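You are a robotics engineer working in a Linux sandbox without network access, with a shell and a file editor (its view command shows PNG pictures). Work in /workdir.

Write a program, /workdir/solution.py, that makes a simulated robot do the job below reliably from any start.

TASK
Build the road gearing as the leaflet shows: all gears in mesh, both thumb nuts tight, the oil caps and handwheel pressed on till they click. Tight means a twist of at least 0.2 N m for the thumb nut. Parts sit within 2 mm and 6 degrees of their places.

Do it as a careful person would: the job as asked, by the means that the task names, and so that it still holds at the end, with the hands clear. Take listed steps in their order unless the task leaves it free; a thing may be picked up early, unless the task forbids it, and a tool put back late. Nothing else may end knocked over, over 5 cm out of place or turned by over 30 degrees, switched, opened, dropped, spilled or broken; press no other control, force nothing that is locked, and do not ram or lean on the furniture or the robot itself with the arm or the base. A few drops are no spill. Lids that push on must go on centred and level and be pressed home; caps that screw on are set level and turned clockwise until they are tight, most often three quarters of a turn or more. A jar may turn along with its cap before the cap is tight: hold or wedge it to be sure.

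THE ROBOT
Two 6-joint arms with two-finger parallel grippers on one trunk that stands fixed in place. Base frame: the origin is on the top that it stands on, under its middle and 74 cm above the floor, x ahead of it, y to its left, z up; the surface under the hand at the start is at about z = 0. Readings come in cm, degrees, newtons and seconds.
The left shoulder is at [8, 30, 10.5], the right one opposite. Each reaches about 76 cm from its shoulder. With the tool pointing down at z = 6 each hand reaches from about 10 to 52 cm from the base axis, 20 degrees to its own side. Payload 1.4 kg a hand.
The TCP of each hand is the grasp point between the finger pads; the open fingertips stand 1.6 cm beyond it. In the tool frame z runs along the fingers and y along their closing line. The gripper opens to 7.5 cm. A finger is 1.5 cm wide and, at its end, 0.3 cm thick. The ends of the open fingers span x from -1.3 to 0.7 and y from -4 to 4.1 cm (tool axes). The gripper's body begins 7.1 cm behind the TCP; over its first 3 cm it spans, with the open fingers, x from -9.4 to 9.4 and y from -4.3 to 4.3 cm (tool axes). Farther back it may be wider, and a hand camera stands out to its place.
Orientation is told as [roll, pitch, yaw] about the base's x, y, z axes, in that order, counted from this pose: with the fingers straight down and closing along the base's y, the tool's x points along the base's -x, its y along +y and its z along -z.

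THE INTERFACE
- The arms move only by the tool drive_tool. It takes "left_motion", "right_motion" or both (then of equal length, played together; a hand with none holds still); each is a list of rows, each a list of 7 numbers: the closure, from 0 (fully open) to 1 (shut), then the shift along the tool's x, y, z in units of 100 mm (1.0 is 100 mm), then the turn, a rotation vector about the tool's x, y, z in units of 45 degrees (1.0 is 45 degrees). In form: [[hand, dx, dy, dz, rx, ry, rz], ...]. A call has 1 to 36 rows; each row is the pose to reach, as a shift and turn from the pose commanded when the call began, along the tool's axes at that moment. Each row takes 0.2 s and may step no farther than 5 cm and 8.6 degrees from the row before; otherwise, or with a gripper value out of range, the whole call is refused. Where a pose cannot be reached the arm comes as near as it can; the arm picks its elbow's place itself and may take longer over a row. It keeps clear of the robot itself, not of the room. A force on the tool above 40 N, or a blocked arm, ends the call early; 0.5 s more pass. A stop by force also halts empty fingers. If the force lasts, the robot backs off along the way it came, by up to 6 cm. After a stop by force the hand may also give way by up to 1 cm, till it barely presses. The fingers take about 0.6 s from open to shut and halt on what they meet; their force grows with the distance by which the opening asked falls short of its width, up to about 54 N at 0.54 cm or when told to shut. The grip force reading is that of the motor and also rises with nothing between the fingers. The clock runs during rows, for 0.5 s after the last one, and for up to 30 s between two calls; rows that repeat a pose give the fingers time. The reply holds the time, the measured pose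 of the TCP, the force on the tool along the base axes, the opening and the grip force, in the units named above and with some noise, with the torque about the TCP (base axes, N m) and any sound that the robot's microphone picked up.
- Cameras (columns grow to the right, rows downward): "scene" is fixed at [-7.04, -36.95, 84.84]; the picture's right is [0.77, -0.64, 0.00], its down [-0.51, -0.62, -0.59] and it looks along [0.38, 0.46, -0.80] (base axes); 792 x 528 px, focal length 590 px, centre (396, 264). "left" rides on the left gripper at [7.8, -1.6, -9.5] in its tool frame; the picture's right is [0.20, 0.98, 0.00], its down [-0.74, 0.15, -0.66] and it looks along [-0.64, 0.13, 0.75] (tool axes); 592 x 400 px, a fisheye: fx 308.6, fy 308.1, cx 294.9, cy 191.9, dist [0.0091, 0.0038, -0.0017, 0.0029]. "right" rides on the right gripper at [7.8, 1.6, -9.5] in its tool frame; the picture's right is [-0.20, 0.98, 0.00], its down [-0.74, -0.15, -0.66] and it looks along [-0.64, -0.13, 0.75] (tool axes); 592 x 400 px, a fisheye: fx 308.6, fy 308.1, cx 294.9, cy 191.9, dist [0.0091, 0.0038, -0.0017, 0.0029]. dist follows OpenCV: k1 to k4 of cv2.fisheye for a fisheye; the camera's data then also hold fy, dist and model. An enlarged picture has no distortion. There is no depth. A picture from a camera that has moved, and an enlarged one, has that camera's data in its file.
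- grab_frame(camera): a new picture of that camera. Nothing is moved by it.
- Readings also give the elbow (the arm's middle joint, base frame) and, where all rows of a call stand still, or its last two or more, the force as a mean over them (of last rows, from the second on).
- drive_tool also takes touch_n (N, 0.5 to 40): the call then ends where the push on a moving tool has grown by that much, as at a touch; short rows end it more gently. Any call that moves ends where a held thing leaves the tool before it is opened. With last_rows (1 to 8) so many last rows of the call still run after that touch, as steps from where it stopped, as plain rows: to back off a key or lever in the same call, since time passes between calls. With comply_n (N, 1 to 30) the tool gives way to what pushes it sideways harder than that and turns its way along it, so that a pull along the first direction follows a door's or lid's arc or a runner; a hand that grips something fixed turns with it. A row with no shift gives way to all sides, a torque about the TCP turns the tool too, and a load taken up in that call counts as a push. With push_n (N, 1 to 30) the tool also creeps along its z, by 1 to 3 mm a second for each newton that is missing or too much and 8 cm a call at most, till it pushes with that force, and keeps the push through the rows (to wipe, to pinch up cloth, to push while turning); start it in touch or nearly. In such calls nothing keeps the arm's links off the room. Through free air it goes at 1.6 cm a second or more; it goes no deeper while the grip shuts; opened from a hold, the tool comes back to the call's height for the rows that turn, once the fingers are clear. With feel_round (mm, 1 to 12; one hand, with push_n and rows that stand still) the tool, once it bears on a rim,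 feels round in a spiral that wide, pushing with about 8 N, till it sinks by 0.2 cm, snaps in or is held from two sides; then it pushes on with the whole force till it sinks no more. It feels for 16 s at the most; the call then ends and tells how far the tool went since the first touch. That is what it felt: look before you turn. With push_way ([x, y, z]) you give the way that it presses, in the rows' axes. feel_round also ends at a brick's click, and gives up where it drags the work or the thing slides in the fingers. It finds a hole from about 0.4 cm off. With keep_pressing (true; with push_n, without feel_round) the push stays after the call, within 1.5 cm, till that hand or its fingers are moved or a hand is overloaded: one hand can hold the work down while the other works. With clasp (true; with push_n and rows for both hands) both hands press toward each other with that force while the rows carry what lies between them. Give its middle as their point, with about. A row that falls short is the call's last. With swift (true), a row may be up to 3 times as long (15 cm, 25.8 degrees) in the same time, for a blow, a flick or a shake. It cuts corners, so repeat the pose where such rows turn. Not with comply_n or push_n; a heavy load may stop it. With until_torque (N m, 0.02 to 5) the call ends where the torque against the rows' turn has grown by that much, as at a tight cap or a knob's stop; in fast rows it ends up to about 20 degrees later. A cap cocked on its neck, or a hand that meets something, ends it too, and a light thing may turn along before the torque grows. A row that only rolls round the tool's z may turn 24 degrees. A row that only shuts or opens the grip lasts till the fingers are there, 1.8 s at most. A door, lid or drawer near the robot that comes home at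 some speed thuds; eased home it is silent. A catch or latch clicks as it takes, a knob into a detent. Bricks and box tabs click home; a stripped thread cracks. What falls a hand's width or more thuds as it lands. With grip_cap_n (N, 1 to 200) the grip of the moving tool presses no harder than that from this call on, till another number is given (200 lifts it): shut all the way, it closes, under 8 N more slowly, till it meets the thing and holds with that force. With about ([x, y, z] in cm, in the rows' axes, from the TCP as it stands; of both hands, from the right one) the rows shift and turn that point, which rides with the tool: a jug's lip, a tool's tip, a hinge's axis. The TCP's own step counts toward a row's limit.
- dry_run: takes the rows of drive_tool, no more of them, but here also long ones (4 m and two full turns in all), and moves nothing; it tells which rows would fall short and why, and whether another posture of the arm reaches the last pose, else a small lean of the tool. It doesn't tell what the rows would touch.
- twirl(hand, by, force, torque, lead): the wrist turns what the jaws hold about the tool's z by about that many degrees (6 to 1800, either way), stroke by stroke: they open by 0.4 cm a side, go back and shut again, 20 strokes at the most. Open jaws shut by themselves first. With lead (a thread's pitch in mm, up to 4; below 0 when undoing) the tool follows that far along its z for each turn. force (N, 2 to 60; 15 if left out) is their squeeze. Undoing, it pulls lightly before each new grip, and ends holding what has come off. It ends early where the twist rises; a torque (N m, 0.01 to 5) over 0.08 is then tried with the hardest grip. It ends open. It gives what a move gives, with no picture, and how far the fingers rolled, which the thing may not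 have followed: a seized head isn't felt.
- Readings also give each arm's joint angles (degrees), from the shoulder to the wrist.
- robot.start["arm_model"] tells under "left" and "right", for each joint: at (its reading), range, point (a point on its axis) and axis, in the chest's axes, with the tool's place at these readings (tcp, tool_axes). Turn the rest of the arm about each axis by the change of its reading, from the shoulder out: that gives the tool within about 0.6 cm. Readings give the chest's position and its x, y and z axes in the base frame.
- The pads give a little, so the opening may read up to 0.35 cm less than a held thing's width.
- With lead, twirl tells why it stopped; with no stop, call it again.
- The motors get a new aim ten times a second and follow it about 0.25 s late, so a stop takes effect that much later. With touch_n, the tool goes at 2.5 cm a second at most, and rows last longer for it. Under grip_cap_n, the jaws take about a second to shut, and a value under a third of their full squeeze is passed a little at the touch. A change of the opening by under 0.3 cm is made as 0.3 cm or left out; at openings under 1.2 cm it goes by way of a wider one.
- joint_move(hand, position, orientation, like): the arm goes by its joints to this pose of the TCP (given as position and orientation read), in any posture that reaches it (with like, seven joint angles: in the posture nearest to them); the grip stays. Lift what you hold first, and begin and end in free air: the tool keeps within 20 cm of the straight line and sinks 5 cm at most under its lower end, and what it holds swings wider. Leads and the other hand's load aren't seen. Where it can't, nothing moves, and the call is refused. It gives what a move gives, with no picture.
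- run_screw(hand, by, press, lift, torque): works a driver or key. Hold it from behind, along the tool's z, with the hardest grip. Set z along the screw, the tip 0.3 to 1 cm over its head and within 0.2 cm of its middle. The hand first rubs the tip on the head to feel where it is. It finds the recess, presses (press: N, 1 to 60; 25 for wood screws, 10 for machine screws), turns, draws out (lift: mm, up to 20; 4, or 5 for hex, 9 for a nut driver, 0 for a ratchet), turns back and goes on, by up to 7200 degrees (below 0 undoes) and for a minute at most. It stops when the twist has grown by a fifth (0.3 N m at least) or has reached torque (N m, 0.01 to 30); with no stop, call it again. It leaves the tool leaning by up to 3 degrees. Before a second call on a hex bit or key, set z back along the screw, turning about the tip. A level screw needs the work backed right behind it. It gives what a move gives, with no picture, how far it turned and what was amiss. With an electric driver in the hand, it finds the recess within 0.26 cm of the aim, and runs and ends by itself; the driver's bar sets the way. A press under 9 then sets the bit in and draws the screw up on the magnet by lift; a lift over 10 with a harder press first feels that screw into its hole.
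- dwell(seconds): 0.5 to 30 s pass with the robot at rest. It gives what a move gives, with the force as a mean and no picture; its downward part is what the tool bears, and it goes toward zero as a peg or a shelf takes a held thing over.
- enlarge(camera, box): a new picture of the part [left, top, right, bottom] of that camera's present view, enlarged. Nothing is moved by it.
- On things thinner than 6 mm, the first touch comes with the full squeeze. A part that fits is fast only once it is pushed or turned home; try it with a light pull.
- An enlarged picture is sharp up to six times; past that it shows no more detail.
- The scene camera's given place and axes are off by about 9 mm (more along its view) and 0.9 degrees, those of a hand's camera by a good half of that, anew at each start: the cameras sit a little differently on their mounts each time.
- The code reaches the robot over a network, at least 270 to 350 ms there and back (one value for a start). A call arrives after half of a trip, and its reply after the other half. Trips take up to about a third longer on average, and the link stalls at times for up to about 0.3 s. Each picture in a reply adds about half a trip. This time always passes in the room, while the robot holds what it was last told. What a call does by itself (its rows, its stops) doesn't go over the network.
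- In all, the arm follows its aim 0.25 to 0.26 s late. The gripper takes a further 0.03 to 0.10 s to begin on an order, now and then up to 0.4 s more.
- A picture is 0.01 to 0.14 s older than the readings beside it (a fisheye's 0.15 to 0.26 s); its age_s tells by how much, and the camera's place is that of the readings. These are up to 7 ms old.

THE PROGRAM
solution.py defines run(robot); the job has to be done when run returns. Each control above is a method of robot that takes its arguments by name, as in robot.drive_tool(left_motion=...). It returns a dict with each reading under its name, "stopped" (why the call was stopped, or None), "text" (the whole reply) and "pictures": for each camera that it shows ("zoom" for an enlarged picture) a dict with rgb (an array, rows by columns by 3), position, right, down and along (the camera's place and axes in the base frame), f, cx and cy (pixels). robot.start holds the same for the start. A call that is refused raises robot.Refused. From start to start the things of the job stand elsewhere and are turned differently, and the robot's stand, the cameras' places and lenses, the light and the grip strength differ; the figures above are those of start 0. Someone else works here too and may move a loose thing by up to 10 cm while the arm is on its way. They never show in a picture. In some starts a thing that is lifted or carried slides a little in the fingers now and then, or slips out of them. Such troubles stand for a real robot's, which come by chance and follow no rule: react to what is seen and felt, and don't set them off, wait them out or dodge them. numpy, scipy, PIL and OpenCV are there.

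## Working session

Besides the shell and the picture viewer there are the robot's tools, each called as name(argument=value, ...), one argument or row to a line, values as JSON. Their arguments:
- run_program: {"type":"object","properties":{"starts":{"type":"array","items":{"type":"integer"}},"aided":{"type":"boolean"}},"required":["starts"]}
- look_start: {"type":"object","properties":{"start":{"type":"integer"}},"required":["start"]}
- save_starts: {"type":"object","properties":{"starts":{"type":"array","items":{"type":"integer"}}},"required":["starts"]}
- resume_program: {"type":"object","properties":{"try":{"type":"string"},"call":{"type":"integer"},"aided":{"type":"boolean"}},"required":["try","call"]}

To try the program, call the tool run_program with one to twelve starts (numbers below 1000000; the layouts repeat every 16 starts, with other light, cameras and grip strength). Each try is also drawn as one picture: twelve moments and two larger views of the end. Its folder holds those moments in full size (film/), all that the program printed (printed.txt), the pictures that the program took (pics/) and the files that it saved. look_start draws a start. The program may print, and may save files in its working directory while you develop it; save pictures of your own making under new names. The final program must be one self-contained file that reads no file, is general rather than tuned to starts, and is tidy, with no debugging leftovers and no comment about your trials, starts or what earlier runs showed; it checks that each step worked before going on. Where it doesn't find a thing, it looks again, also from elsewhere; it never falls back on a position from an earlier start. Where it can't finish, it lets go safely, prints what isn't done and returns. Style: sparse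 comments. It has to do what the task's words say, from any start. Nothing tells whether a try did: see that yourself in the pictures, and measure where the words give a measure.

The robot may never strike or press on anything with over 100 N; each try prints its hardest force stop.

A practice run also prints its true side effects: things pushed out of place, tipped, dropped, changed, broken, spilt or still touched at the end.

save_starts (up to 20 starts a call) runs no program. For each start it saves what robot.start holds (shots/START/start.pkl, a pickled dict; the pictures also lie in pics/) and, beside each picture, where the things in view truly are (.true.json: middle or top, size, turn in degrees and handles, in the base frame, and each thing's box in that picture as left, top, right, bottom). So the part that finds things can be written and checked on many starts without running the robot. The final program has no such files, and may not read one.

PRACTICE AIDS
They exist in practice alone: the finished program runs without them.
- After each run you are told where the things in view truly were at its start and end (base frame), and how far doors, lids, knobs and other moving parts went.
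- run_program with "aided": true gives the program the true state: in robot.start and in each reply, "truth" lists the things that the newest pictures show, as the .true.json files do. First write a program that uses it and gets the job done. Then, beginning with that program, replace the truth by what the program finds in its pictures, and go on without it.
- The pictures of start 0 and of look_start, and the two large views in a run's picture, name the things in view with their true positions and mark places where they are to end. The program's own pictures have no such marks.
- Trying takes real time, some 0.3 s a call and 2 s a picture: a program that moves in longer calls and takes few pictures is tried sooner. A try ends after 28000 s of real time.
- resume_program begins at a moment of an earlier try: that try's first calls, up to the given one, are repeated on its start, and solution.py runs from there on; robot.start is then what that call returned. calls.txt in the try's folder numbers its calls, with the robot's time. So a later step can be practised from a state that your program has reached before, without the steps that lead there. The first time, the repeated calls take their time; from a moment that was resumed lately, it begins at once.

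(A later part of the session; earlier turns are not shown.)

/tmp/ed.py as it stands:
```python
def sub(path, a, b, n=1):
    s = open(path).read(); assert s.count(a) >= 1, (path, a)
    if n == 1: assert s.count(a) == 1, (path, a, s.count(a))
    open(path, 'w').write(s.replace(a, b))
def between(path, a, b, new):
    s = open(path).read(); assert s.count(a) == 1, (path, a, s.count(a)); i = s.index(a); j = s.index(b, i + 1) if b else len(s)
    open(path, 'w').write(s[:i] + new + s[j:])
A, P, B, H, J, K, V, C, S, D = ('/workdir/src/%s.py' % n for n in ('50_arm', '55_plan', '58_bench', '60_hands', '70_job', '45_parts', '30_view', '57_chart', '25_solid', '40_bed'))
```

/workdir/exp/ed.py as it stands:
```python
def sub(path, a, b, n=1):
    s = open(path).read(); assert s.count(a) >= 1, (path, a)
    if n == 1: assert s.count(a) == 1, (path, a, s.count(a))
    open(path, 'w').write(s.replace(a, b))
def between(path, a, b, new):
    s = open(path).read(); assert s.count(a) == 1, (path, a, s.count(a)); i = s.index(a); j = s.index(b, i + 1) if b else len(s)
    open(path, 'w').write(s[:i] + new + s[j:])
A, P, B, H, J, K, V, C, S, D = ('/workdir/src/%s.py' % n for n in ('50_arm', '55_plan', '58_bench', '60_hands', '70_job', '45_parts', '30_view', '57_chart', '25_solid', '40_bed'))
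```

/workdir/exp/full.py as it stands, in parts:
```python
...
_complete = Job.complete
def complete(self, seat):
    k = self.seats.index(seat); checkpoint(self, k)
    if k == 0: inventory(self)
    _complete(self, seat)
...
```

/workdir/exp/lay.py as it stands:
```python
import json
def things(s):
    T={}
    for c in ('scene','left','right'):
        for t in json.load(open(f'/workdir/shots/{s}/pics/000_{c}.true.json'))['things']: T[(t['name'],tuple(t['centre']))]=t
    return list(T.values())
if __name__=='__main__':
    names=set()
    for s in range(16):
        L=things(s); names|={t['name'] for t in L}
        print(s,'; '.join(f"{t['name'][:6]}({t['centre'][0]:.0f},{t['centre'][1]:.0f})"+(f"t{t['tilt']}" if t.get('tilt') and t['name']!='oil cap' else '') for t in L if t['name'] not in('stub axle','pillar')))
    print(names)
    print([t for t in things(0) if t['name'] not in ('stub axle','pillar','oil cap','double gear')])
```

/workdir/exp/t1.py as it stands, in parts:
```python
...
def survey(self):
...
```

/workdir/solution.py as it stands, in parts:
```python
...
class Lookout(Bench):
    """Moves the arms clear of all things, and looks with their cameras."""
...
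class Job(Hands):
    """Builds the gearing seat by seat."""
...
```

run_program(
  starts=[294,287],
)

```text
start 294: the program ran to its end; ended at 333 s after 145 calls; force stops 0; side effects: none; picture: runs/051_start294/film.png
truly, at the start (base frame, cm): stub axle middle [34.5, -21.8, 3.7], turned -90.0 degrees; stub axle middle [34.5, -26.0, 3.7], turned -90.0 degrees; stub axle middle [34.5, -30.2, 3.7], turned -90.0 degrees; pinion shaft middle [11.6, -14.7, 1.3], turned 71.0 degrees; short spacer middle [43.5, 4.1, 0.5], turned -10.0 degrees; tall spacer middle [15.7, -10.2, 1.0], turned -113.0 degrees; double gear middle [20.1, 29.1, 1.6], turned 71.0 degrees; double gear middle [30.8, 33.4, 1.6], turned -10.0 degrees; final drive gear middle [42.4, 24.6, 1.1], turned -100.0 degrees; bearing bridge middle [34.5, 4.3, 1.6], turned 81.0 degrees; pillar middle [28.5, -22.5, 4.6], turned -90.0 degrees; pillar middle [28.5, -29.5, 4.6], turned -90.0 degrees; thumb nut middle [7.1, 7.0, 0.7], turned 60.0 degrees; thumb nut middle [45.9, -6.0, 0.7], turned -87.0 degrees; oil cap middle [34.9, -17.5, 0.9], turned -152.0 degrees; oil cap middle [53.5, -24.6, 0.9], turned -14.0 degrees
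truly, at the end (base frame, cm): stub axle middle [34.5, -21.8, 3.7], turned -90.0 degrees; stub axle middle [34.5, -26.0, 3.7], turned -90.0 degrees; stub axle middle [34.5, -30.2, 3.7], turned -90.0 degrees; pinion shaft middle [11.6, -14.7, 1.3], turned 71.0 degrees; short spacer middle [43.5, 4.1, 0.5], turned -10.0 degrees; tall spacer middle [15.7, -10.2, 1.0], turned -113.0 degrees; double gear middle [20.1, 29.1, 1.6], turned 71.0 degrees; double gear middle [30.8, 33.4, 1.6], turned -10.0 degrees; final drive gear middle [42.4, 24.6, 1.1], turned -100.0 degrees; bearing bridge middle [34.5, 4.3, 1.6], turned 81.0 degrees; pillar middle [28.5, -22.5, 4.6], turned -90.0 degrees; pillar middle [28.5, -29.5, 4.6], turned -90.0 degrees; thumb nut middle [6.7, 11.1, 0.7], turned 60.0 degrees; thumb nut middle [45.9, -6.0, 0.7], turned -87.0 degrees; oil cap middle [34.9, -17.5, 0.9], turned -152.0 degrees; oil cap middle [53.5, -24.6, 0.9], turned -14.0 degrees
Stopped, as shoves only. Not done: pinion shaft, stub axle, stub axle, stub axle, short spacer, tall spacer, double gear, double gear, final drive gear, pillar, pillar, bearing bridge, thumb nut, thumb nut, handwheel, oil cap, oil cap, oil cap

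start 287: the program ran to its end; ended at 530 s after 228 calls; force stops 0; side effects: none; picture: runs/051_start287/film.png
truly, at the start (base frame, cm): stub axle middle [34.5, -21.8, 3.7], turned -90.0 degrees; stub axle middle [34.5, -26.0, 3.7], turned -90.0 degrees; stub axle middle [34.5, -30.2, 3.7], turned -90.0 degrees; pinion shaft middle [30.6, -19.8, 3.0], turned -44.0 degrees; short spacer middle [42.4, 17.5, 0.5], turned 134.0 degrees; tall spacer middle [43.8, 2.7, 1.0], turned -146.0 degrees; double gear middle [2.5, 10.9, 1.6], turned 85.0 degrees; double gear middle [32.7, 24.5, 1.6], turned 157.0 degrees; final drive gear middle [43.5, 32.9, 1.1], turned 3.0 degrees; bearing bridge middle [33.6, 1.9, 1.4], turned 96.0 degrees; pillar middle [28.5, -22.5, 4.6], turned -90.0 degrees; pillar middle [28.5, -29.5, 4.6], turned -90.0 degrees; thumb nut middle [44.6, -12.1, 0.7], turned 76.0 degrees; thumb nut middle [4.3, -15.9, 0.7], turned 92.0 degrees; oil cap middle [16.3, -6.1, 0.9], turned 63.0 degrees; oil cap middle [13.9, -9.7, 0.9], turned -167.0 degrees
truly, at the end (base frame, cm): stub axle middle [34.5, -21.8, 3.7], turned -90.0 degrees; stub axle middle [34.5, -26.0, 3.7], turned -90.0 degrees; stub axle middle [34.5, -30.2, 3.7], turned -90.0 degrees; pinion shaft middle [30.6, -19.8, 3.0], turned -44.0 degrees; short spacer middle [43.5, 21.5, 0.5], turned 132.0 degrees; tall spacer middle [43.8, 2.7, 1.0], turned -146.0 degrees; double gear middle [2.5, 10.9, 1.6], turned 85.0 degrees; double gear middle [32.7, 24.5, 1.6], turned 157.0 degrees; final drive gear middle [43.5, 32.9, 1.1], turned 3.0 degrees; bearing bridge middle [33.6, 1.9, 1.4], turned 96.0 degrees; pillar middle [28.5, -22.5, 4.6], turned -90.0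 degrees; pillar middle [28.5, -29.5, 4.6], turned -90.0 degrees; thumb nut middle [45.4, -8.2, 0.7], turned 66.0 degrees; thumb nut middle [4.3, -15.9, 0.7], turned 92.0 degrees; oil cap middle [12.6, -3.9, 0.9], turned -11.0 degrees; oil cap middle [13.9, -9.7, 0.9], turned -167.0 degrees
Stopped, as shoves only. Not done: pinion shaft, stub axle, stub axle, stub axle, short spacer, tall spacer, double gear, double gear, final drive gear, pillar, pillar, bearing bridge, thumb nut, thumb nut, handwheel, oil cap, oil cap, oil cap
```

```bash
cd /workdir && for s in 294 287; do grep -E "TROUBLE|SHOVE|shoved|  down|stopped|MOVED|FOUND" runs/051_start$s/log.txt | cut -c1-170; echo; done
```

```text
SHOVE oil cap right [-9.65, 3.4, 0.85] [-3.54, -3.54, 0.0] z [-0.15, -0.09, -0.98] own [5.06]
  down [0.07, 0.08, 0.16] [0.0, 0.2, 1.4]
  shoved [-3.38, -3.42, 0.2] [1.3, 1.9, 0.7]
MOVED oil cap [-9.65, 3.4, 0.85] [-12.85, 0.7, 0.85]
FOUND [array([20.58470229, -6.10715296,  0.87675828]), array([ 27.8297447 , -23.9342571 ,   0.86001566]), array([-12.99442243,   0.79554113,   0.84945157])]
SHOVE thumb nut right [-18.35, 7.4, 0.71] [0.0, 5.0, 0.0] z [-0.29, -0.07, -0.95] own [3.04]
  down [0.04, 0.1, 0.06] [-0.9, -0.7, -0.3]
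  shoved [-0.11, 4.62, 0.26] [0.4, -1.7, -0.2]
MOVED thumb nut [-18.35, 7.4, 0.71] [-18.75, 11.57, 0.71]
FOUND [array([19.91764467, -5.3739507 ,  0.70154331]), array([-18.98250232,  11.95874823,   0.72      ])]
SHOVE short spacer right [9.75, -17.36, 0.52] [4.83, 1.29, 0.0] z [0.05, -0.12, -0.99] own [15.12]
TROUBLE the short spacer is not where it was ['shove:2482', 'recheck:2132']

SHOVE oil cap right [-9.14, -5.62, 0.85] [-2.5, 4.33, 0.0] z [-0.04, 0.14, -0.99] own [8.98]
  down [0.05, -0.01, -0.06] [-0.1, 0.3, 0.2]
  shoved [-2.57, 4.26, 0.0] [-0.5, -1.7, -0.4]
MOVED oil cap [-9.14, -5.62, 0.85] [-11.35, -1.95, 0.86]
FOUND [array([-11.50070483,  -9.16012471,   0.84782749]), array([  2.99359964, -32.77879071,   0.85088206]), array([-12.86189153,  -3.4073777 ,   0.84999999])]
SHOVE thumb nut right [18.97, -11.57, 0.71] [0.0, 5.0, 0.0] z [0.2, 0.04, -0.98] own [20.23]
  down [0.04, 0.0, 0.02] [-0.1, 0.0, -0.4]
  shoved [-0.02, 4.92, 0.18] [-1.3, -0.4, 0.3]
MOVED thumb nut [18.97, -11.57, 0.71] [19.03, -7.74, 0.71]
FOUND [array([-21.16439749, -15.34826176,   0.71627919]), array([19.71792463, -7.57993305,  0.72      ])]
SHOVE short spacer left [16.83, 17.94, 0.51] [1.29, 4.83, 0.0] z [0.23, -0.16, -0.96] own [16.94]
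  down [-0.05, 0.05, 0.05] [-0.9, 0.6, 0.0]
  shoved [1.27, 4.71, 0.13] [-0.7, 0.6, -0.4]
MOVED short spacer [16.83, 17.94, 0.51] [17.75, 21.93, 0.51]
FOUND [array([18.01693844, 22.01633663,  0.5       ])]
```

```bash
cd /workdir && ./final && cmp solution.py bak/final_s.py && echo same; head -30 solution.py; grep -nE "^\s*#|  # " solution.py | cut -c1-150; grep -nE "print\(|open\(|pickle|truth|import " solution.py | cut -c1-150
```

```text
once: ['run', '__add__']
undefined: set() lines 3059 widest 132
same
"""Builds the road gearing of the leaflet with two arms and their hand cameras.

Lengths are in cm. The world frame lies on the table under the middle of the bed plate,
with y along the row of bushes toward the pinion end.
"""
import contextlib
import copy
import functools
import itertools
from dataclasses import dataclass

import cv2
import numpy as np
from scipy.ndimage import gaussian_filter1d, minimum_filter1d
from scipy.sparse.csgraph import dijkstra
from scipy.spatial.transform import Rotation

cv2.setNumThreads(1)
EX, EY, EZ = np.eye(3)
DOWN = np.diag([-1.0, 1.0, -1.0])
DEG = np.pi / 180


class Trouble(Exception):
    """A step did not work."""


# ---------------------------------------------------------------- geometry

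def norm(v):
28:# ---------------------------------------------------------------- geometry
127:# ---------------------------------------------------------------- kinematics
171:# ---------------------------------------------------------------- solids
224:# ---------------------------------------------------------------- the hand, in the tool frame
267:# ---------------------------------------------------------------- pictures
456:# ---------------------------------------------------------------- the bed
508:# ---------------------------------------------------------------- shapes of the parts
679:# ---------------------------------------------------------------- finding a part's pose
741:        # Its long edges, which weigh most, fit as well wherever it is along them.
745:        # Close by, chamfers show as twin edges, of which the fit may have taken the wrong ones.
751:# ---------------------------------------------------------------- an arm
1022:# ---------------------------------------------------------------- planning
1226:# ---------------------------------------------------------------- charts of the table
1304:# ---------------------------------------------------------------- what lies on the bench
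1462:        # Taken the wrong way round, the bed matches all but its bushes.
1624:# ---------------------------------------------------------------- parts in any posture
1750:        # An axle in its hole mirrors the wood, and so shows less than other parts.
1804:            # A flat part's rim fits either side up; what tells them apart is edges that aren't there.
1832:# ---------------------------------------------------------------- moving about and looking
1856:        # The lagging arm cuts corners, so it goes slowly where there is little room.
2110:            # The part rests at a known height, so it is the hand that is too high or low.
2133:# ---------------------------------------------------------------- taking and putting
2441:        # The part must not lie behind the fingers, where the camera cannot see it.
2528:        # The closing fingers centre the part between them.
2558:            # Its plain face fits either side fairly, its face with the bosses only the right one.
2600:            # It swings about the pinion shaft, which enters it first, and is rocked and bobbed so as not to jam.
2627:            # One finger is under the part.
2710:# ---------------------------------------------------------------- the job
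2858:            # The hand may also have sunk because the part gave way in the fingers.
6:import contextlib
7:import copy
8:import functools
9:import itertools
10:from dataclasses import dataclass
12:import cv2
13:import numpy as np
14:from scipy.ndimage import gaussian_filter1d, minimum_filter1d
15:from scipy.sparse.csgraph import dijkstra
16:from scipy.spatial.transform import Rotation
2762:                print(f'Trying again, as {why}.')
3019:            print(f'The {seat.kind.name} is in its place and has twice taken the full push, but no click was heard.')
3050:            print(f'Stopped, as {why}. Not done:', ', '.join(seat.kind.name for seat in self.seats if not seat.done))
```

```bash
cd /workdir && sed -n '/    def engage/,$p' solution.py
```

```text
    def engage(self, arm, seat, T, attempt):
        """Lowers the load into its seat, wiggling it where it catches. True if it got there."""
        up = seat.entry - seat.z
        within = min(0.58 * up, 0.42)
        if slanted(T):
            off = self.peck(arm, shifted(T, up * EZ))
            if off[2] > -min(0.42 * up, 0.45) or norm(off[:2]) > 0.3 - 0.3 * off[2]:
                return False
            T = shifted(T, off * [1, 1, 0])
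        left = self.lower(arm, T, within)
        for k in range(4 if seat.kind is BRIDGE else 2):
            if within < left < up + 0.6:
                self.wiggle(arm, shifted(T, (left - 0.35) * EZ), 0.25 + 0.05 * attempt + 0.1 * k)
                left = self.lower(arm, T, within)
        if seat.kind is BRIDGE and -0.1 < left <= within:
            self.wiggle(arm, shifted(T, -0.3 * EZ), 0.1)
        if left <= within and up < 2:
            # The hand may also have sunk because the part gave way in the fingers.
            self.study_hold(arm)
            off = (arm.T @ arm.hold - seat.T)[:3, 3]
            return norm(off[:2]) < 0.5 and off[2] < within + 0.35
        return left <= within

    def peck(self, arm, T):
        """Pushes the load plumb down at T, where a slanted hand would else slide off. Gives how far from there it ends."""
        arm.sink(shifted(T, -0.2 * EZ), 0.25, learn=0)
        arm.lean(arm.read_joints(arm.command), arm.hold[:3, 3], np.minimum(np.arange(1, 9) * 0.45, 2.7))
        return ((arm.T - T) @ arm.hold)[:3, 3]

    def confirm(self, arm, seat, part):
        """Looks whether a part sits in its seat. One that doesn't counts as loose again."""
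        kind, seat.part, part.seat = seat.kind, None, None
        for again in (False, True):
            if again:
                arm = self.stand_over(part.centre, 24 if kind is BRIDGE else 16, shun=[(arm.T @ arm.mount())[:3, 3]])
            self.open_wide(arm)
            self.sight(arm)
            view = self.close_view(arm, kind, part.T, 1.5)
            blocked = self.blocker(view, part)
            fit = locate(view, kind, part.T, [0.2, 0.2, 1.0 if again else 0.6, 0, 0, 0],
                         [0.08, 0.08, 0.5, 0.04, 0.04, 0.003], blocked)
            off, tilt = fit.T[:3, 3] - seat.T[:3, 3], angle_between(fit.T[:3, 2], EZ)
            if (fit.score > kind.likely and norm(off[:2]) < 0.35 and (-0.9 if kind is NUT else -0.4) < off[2] < 0.35
                    and tilt * max(kind.extent, 4) < 0.45):
                break
        else:
            if fit.score <= kind.likely and kind.extent < 2:
                fit = locate(view, kind, part.T, [0.6, 0.6, 0.8, 0.45, 0.45, 0], [0.4, 0.4, 0.6, 0.3, 0.3, 0.003],
                             blocked, effort=5000)
            part.T, part.sure, part.tumbled = fit.T, False, part.tumbled or kind is BRIDGE
            if fit.score <= kind.likely:
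                self.forget(part)
            raise Trouble(f'the {kind.name} is not in its place')
        seat.part, part.seat, part.tumbled = part, seat, False
        part.T = seat.T if kind is BRIDGE else seat.T @ pose(spin(EZ, heading(fit.T[:3, 0])), (kind is NUT) * off[2] * EZ)
        if kind in (PINION, DOUBLE):
            self.tooth = heading(fit.T[:3, 0])
        if kind is DOUBLE:
            self.tooth += tooth_phase(view, fit.T, kind, kind.wheels[1], blocked)[0]

    def stroke(self, arm, seat, G, lifts):
        """The turns between which an arm can go farthest round a nut with the grasp G, clockwise."""
        turns = around(72)
        poses = about_seat(seat, G, turns, np.full(72, seat.z - 0.7 * (seat.part is not None)))
        free = reach_costs(arm, poses, self.solid(seat.part), np.full(72, 3.7), lifts) < np.inf
        steady = np.abs(np.diff(arm.inverse(poses), axis=0, append=arm.inverse(poses[:1]))).max(1) < 20 * DEG
        runs = [np.cumprod(np.roll(free & np.roll(free, -1) & steady, -k)).sum() for k in range(72)]
        if not max(runs):
            raise Trouble(f'the {arm.name} hand cannot turn the {seat.kind.name}')
        return turns[np.argmax(runs)] + min(max(runs), 48) * turns[1], turns[np.argmax(runs)]

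    def start_thread(self, arm, seat, T, by, attempt):
        """Sets the nut on its stud and turns it. True if the thread then holds against a light pull."""
        G = inv(seat.T) @ T
        self.lower(arm, T, 0.0, (5,))
        if attempt:
            self.wiggle(arm, shifted(arm.T, -0.3 * EZ), 0.15 + 0.05 * attempt)
        z = (arm.T @ arm.hold)[2, 3]
        arm.trace(about_seat(seat, G, np.linspace(0, -by, 100), np.full(100, min(z, seat.z + 0.1) - 0.3)), pace=2, learn=0, rest=2)
        before = arm.T
        arm.move(shifted(before, 0.8 * EZ), pace=0.4, learn=0, rest=2)
        risen = (arm.T - before)[2, 3]
        if risen < 0.3:
            arm.move(before, pace=0.4, learn=0)
        else:
            arm.trace(about_seat(seat, G, np.linspace(-by, 0, 100), np.full(100, seat.entry + 0.8)), pace=2)
        return risen < 0.3

    def screw(self, seat):
        """Runs a nut down its stud stroke by stroke, and tightens it."""
        part, grasps, options = seat.part, grasps_of(NUT), []
        for arm, k in itertools.product(self.arms, np.flatnonzero((np.abs(grasps.pitch) <= 24) & (grasps.cost == 0))):
            with contextlib.suppress(Trouble):
                start, end = self.stroke(arm, seat, grasps.G[k], (0.0, 0.7, 3.5))
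                options.append((start - end - abs(grasps.pitch[k]) * 2 * DEG, arm, grasps.G[k], start, end))
        if not options:
            raise Trouble('no hand can turn the thumb nut')
        _, arm, G, start, end = max(options, key=lambda o: o[0])
        arm.opening = 3.7
        self.go(arm, arm.inverse(about_seat(seat, G, (start + end) / 2, part.T[2, 3] + 2.8)))
        self.sight(arm)
        z, middle, tight = part.T[2, 3], (start + end) / 2, False

        def swing(to, pace=2, sunk=0.0, **options):
            """Turns the tool about the stud. Gives why it stopped, if it did, and the turn that it has then."""
            def turn():
                return middle + wrap(heading((arm.T @ inv(G))[:3, 0]) - middle)
            return arm.trace(about_seat(seat, G, np.linspace(turn(), to, 100), np.full(100, z - sunk)), pace, **options), turn()
        arm.move(about_seat(seat, G, middle, z), pace=1.0, touch_n=8)
        for _ in range(int(12 * 2 * np.pi / (start - end))):
            swing(start)
            arm.grip(0, 30)
            if abs(arm.gap - NUT.width(1)) > 0.4:
                break
            stopped, turn = swing(end, sunk=0.15, learn=0, until_torque=0.15, rest=2)
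            z = max(z - THREAD_LEAD * (start - turn) / (2 * np.pi), 8.6)
            arm.grip(3.7)
            if stopped:
                swing(middle + 15 * DEG)
                tight = self.tighten(arm, about_seat(seat, G, middle + 15 * DEG, z), seat)
            if tight:
                break
        arm.grip(3.7)
        arm.lift(3.0)
        part.T = pose(p=[0, seat.y, z])
        self.confirm(arm, seat, part)
        seat.done = tight and part.T[2, 3] < 8.85

    def tighten(self, arm, T, seat):
        """Twists a nut with the hardest grip from the tool pose T on. True if it takes the torque of a tight one."""
        def swing(a, b, **options):
            arm.trace(turned(T, seat.y * EY, EZ, -np.linspace(a, b, 30) * DEG), 0.3, learn=0, **options)
        arm.grip(0, 200)
        peak = 0.0
        for turn in range(4, 36, 4):
            swing(turn - 4, turn, rest=3)
            peak = max(peak, arm.get('moment')[2])
            if peak > TIGHT + 0.07:
                break
        swing(turn, turn - 2)
        arm.grip(3.7)
        return peak > TIGHT

    def press(self, seat):
        """Pushes a part home with the fingertips, harder and harder till it clicks."""
        part, options = seat.part, []
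        A = grid(around(24), np.arange(-12, 13, 6) * DEG, np.array([-8, 0, 8]) * DEG)
        R = spin(EZ, A[:, 0]) @ spin(EY, A[:, 1]) @ spin(EX, A[:, 2]) @ DOWN
        poses = pose(R, apply(seat.T, seat.kind.height * EZ) - R @ FINGERTIP)
        for arm in self.arms:
            cost = reach_costs(arm, poses, self.solid(part), np.full(len(R), 0.5), (0.0, 2.5))
            for k in np.flatnonzero(cost < np.inf):
                q = arm.inverse(poses[k])
                strain = arm.strain(q, FINGERTIP, -30 * EZ)
                if arm.slack(q + strain) > 3 * DEG:
                    options.append((cost[k] + (norm(strain) + norm(A[k, 1:]) ** 2 / (8 * DEG)) / (8 * DEG), arm, poses[k]))
        if not options:
            raise Trouble(f'no hand can press on the {seat.kind.name}')
        cost, arm, T = min(options, key=lambda o: o[0])
        arm.opening = 3.0
        self.go(arm, arm.inverse(shifted(T, 2.5 * EZ)))
        self.sight(arm)
        arm.grip(0.5, 60)
        arm.approach(shifted(T, 0.5 * EZ), FINGERTIP, 0.08)
        arm.sink(shifted(T, -0.2 * EZ), 0.3, learn=0, rest=2)
        q, arm.clicked = arm.read_joints(arm.command), False
        for force in range(4, 37, 4):
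            stopped = arm.lean(q, FINGERTIP, [force - 3, force - 2, force - 1, force, force, force])
            off = apply(arm.T, FINGERTIP) - apply(T, FINGERTIP)
            if stopped or arm.clicked or norm(off[:2]) > 0.5:
                break
        if not stopped:
            arm.lean(q, FINGERTIP, np.linspace(force, 0, 8))
        arm.move(shifted(T, 2.5 * EZ), learn=0)
        seat.presses += force == 36
        self.confirm(arm, seat, part)
        seat.done = arm.clicked or seat.presses == 2
        if seat.done and not arm.clicked:
            print(f'The {seat.kind.name} is in its place and has twice taken the full push, but no click was heard.')

    def recover(self, seat):
        """Gets the hands free and clear after a step that went wrong."""
        for arm in self.arms:
            with contextlib.suppress(Trouble, ValueError, self.robot.Refused):
                part, arm.load = arm.load, None
                if part:
                    arm.grip(0)
                    part.T = arm.T @ arm.hold
                if part and arm.gap > arm.held_gap - 0.5:
                    arm.load = part
                elif arm.opening == 0:
                    arm.grip(arm.gap + 1.2)
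                self.rise(arm)
                if arm.load:
                    continue
                if part and part.kind is seat.kind and norm(part.T[:2, 3] - seat.T[:2, 3]) < 1:
                    part.T = seat.T
                    self.confirm(arm, seat, part)
                elif part:
                    self.forget(part)

    def build(self):
        try:
            if self.cells is None:
                self.survey()
            for seat in self.seats:
                if not seat.done:
                    self.complete(seat)
        except (Trouble, ValueError, self.robot.Refused) as why:
            print(f'Stopped, as {why}. Not done:', ', '.join(seat.kind.name for seat in self.seats if not seat.done))
        for arm in self.arms * 3:
            with contextlib.suppress(Trouble, ValueError, self.robot.Refused):
                if arm.load:
                    self.put_away(arm)
                self.park(arm)


def run(robot):
    Job(robot).build()
```

```bash
cd /workdir && ./py - <<'EOF'
from ed import *
sub(J,"""            if self.cells is None:
                self.survey()
            for seat in self.seats:
                if not seat.done:
                    self.complete(seat)
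""","""            self.survey()
            for seat in self.seats:
                self.complete(seat)
""")
sub('exp/full.py',"""def complete(self, seat):
""","""_survey = Job.survey
Job.survey = lambda self: _survey(self) if self.cells is None else None
def complete(self, seat):
    if seat.done: return
""")
EOF
./mk exp/full.py && timeout 300 ./py exp/t1.py 0 6 9 15 | grep END; cp src/*.py bak/src_s/; ./final && cp solution.py bak/final_s.py; tail -22 solution.py
```

```text
END NOT DONE t 86.3 calls 41
END NOT DONE t 98.7 calls 43
END NOT DONE t 90.0 calls 40
END NOT DONE t 96.2 calls 42
once: ['__add__', 'run']
undefined: set() lines 3057 widest 132
                if part and part.kind is seat.kind and norm(part.T[:2, 3] - seat.T[:2, 3]) < 1:
                    part.T = seat.T
                    self.confirm(arm, seat, part)
                elif part:
                    self.forget(part)

    def build(self):
        try:
            self.survey()
            for seat in self.seats:
                self.complete(seat)
        except (Trouble, ValueError, self.robot.Refused) as why:
            print(f'Stopped, as {why}. Not done:', ', '.join(seat.kind.name for seat in self.seats if not seat.done))
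        for arm in self.arms * 3:
            with contextlib.suppress(Trouble, ValueError, self.robot.Refused):
                if arm.load:
                    self.put_away(arm)
                self.park(arm)


def run(robot):
    Job(robot).build()
```

```bash
cd /workdir && cat exp/t1.py | cut -c1-200 | head -50; ./mk exp/full.py; timeout 100 ./py exp/t1.py 0 | tail -5 | cut -c1-250
```

```text
# mock run of the whole job with vision stubbed out by the truth
import sys,os; from mock import make
from lay import things as _things
D=f'/tmp/mk{os.getpid()}'; os.makedirs(D,exist_ok=True); os.chdir(D)
G=globals(); exec(compile(open('/workdir/solution.py').read(),'/workdir/solution.py','exec'),G)
LIMIT[0]=1e9
def locate(view,kind,T,*a,**k): return Fit(T,None,1,100,.6)
def tooth_phase(*a): return 0,1
Lookout.sight=lambda *a:None
def note(*a): pass
def checkpoint(*a): pass
def truth(s):
    L=_things(s); y0=max(t['centre'][1] for t in L if t['name']=='pillar')+21.95 if sum(t['name']=='pillar' for t in L)==2 else {5:4.4}.get(s,-.6 if s in(4,6,9,11,14,15) else 9.4)
    y0={5:4.4}.get(s,-.6 if s in(4,6,9,11,14,15) else 9.4); out=[]
    extra=pickle.load(open(f'/workdir/runs/016_start{s}/scene.pkl','rb'))['views'][0]['reply']['truth'] if os.path.exists(f'/workdir/runs/016_start{s}') else []
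    for t in L+extra:
        k=KINDS_BY_NAME[t['name']]; c=np.add(t['centre'],[-25.5,-y0-.05,0])
        if k in(AXLE,PILLAR) or any(p.kind is k and norm(c-p.centre)<1.2 for p in out): continue
        if k is BRIDGE: T=pose(spin(EZ,(t['yaw']+90)*DEG),[c[0],c[1],t['foot_top_z'][0]])
        elif t['tilt']>20: T=pose(spin(EZ,t['yaw']*DEG)@spin(EY,t['tilt']*DEG),c)@pose(p=-k.middle)
        else: T=pose(p=[c[0],c[1],t['foot_top_z'][0]])
        out.append(Part(k,T))
    return out,y0
def survey(self):
    self.parts,y0=truth(S)
    for a in self.arms: a.station=pose(p=[-25.5,-y0,0])
    B=self.block=pose(p=[7.5,-25.4,0]); self.rest=pose(p=[11,.45,0])
    self.furniture=BED+BLOCK.solid.at(B)+REST.at(self.rest)+LEAFLET.at(pose(p=[24.5,.6,0]))
    self.berth=LEAFLET_BERTH.at(pose(p=[24.5,.6,0]))
    self.parts+=[Part(k,pose(p=p)) for k,f in((AXLE,BLOCK.axles),(PILLAR,BLOCK.pillars)) for p in apply(B,f)]
    if WHEEL in self.missing(): self.parts.append(Part(WHEEL,pose(p=[17,-28.9,2])))
    rng=np.random.default_rng(S)
    for _ in range(200):
        for k in self.missing():
            T=pose(p=[rng.uniform(-15,22),rng.uniform(-38,30),0])@postures(k)[k is CAP][rng.integers(len(postures(k)[k is CAP]))]
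            if (self.furniture+self.things()+stand_solid(self.arms[0])+stand_solid(self.arms[1])).distance(apply(T,k.skin)).min()>1.5: self.parts.append(Part(k,T)); log('INVENTED',k.name)
    m=np.arange(-256,257)*.25; self.cells=np.stack([*np.meshgrid(m,m),np.zeros((513,513))],-1)
    self.bare=self.in_range(self.cells)&((self.furniture+self.things()).distance(self.cells+.1*EZ)>.5)
    self.set_fence(); self.mind_each_other()
    for a in self.arms: a.travel([a.inverse(tool_pose(a.T[:3,3]+[-8,0,3],0,-5*DEG)),self.stance(a)])
Lookout.survey=survey
def search(self,kind): raise SystemExit('search '+kind.name)
Lookout.search=search
_grip=Arm.grip
def grip(self,opening,squeeze=None):
    R=self.robot.r; R.width[self.name]=0
    if opening==0: R.width[self.name]=WIDTH[0]-.1
    R.r[self.name+'_moment']=[0,0,.4*(squeeze==200)]
    return _grip(self,opening,squeeze)
Arm.grip=grip; WIDTH=[0]
Stopped, as the left hand could not make out the bed. Not done: pinion shaft, stub axle, stub axle, stub axle, short spacer, tall spacer, double gear, double gear, final drive gear, pillar, pillar, bearing bridge, thumb nut, thumb nut, handwheel, oil
== start 0 2
relays 0
END NOT DONE t 86.3 calls 41
```

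```bash
cd /workdir && ./py - <<'EOF'
from ed import *
sub('exp/full.py',"""_survey = Job.survey
Job.survey = lambda self: _survey(self) if""","""Job.survey = lambda self: Lookout.survey(self) if""")
EOF
./mk exp/full.py && timeout 300 ./py exp/t1.py 0 6 9 15 | grep END; ./final && cmp solution.py bak/final_s.py && echo same
```

```text
END ALL DONE t 1381.2 calls 602
END ALL DONE t 1570.1 calls 665
END ALL DONE t 1458.6 calls 620
END ALL DONE t 1459.1 calls 625
once: ['run', '__add__']
undefined: set() lines 3057 widest 132
same
```

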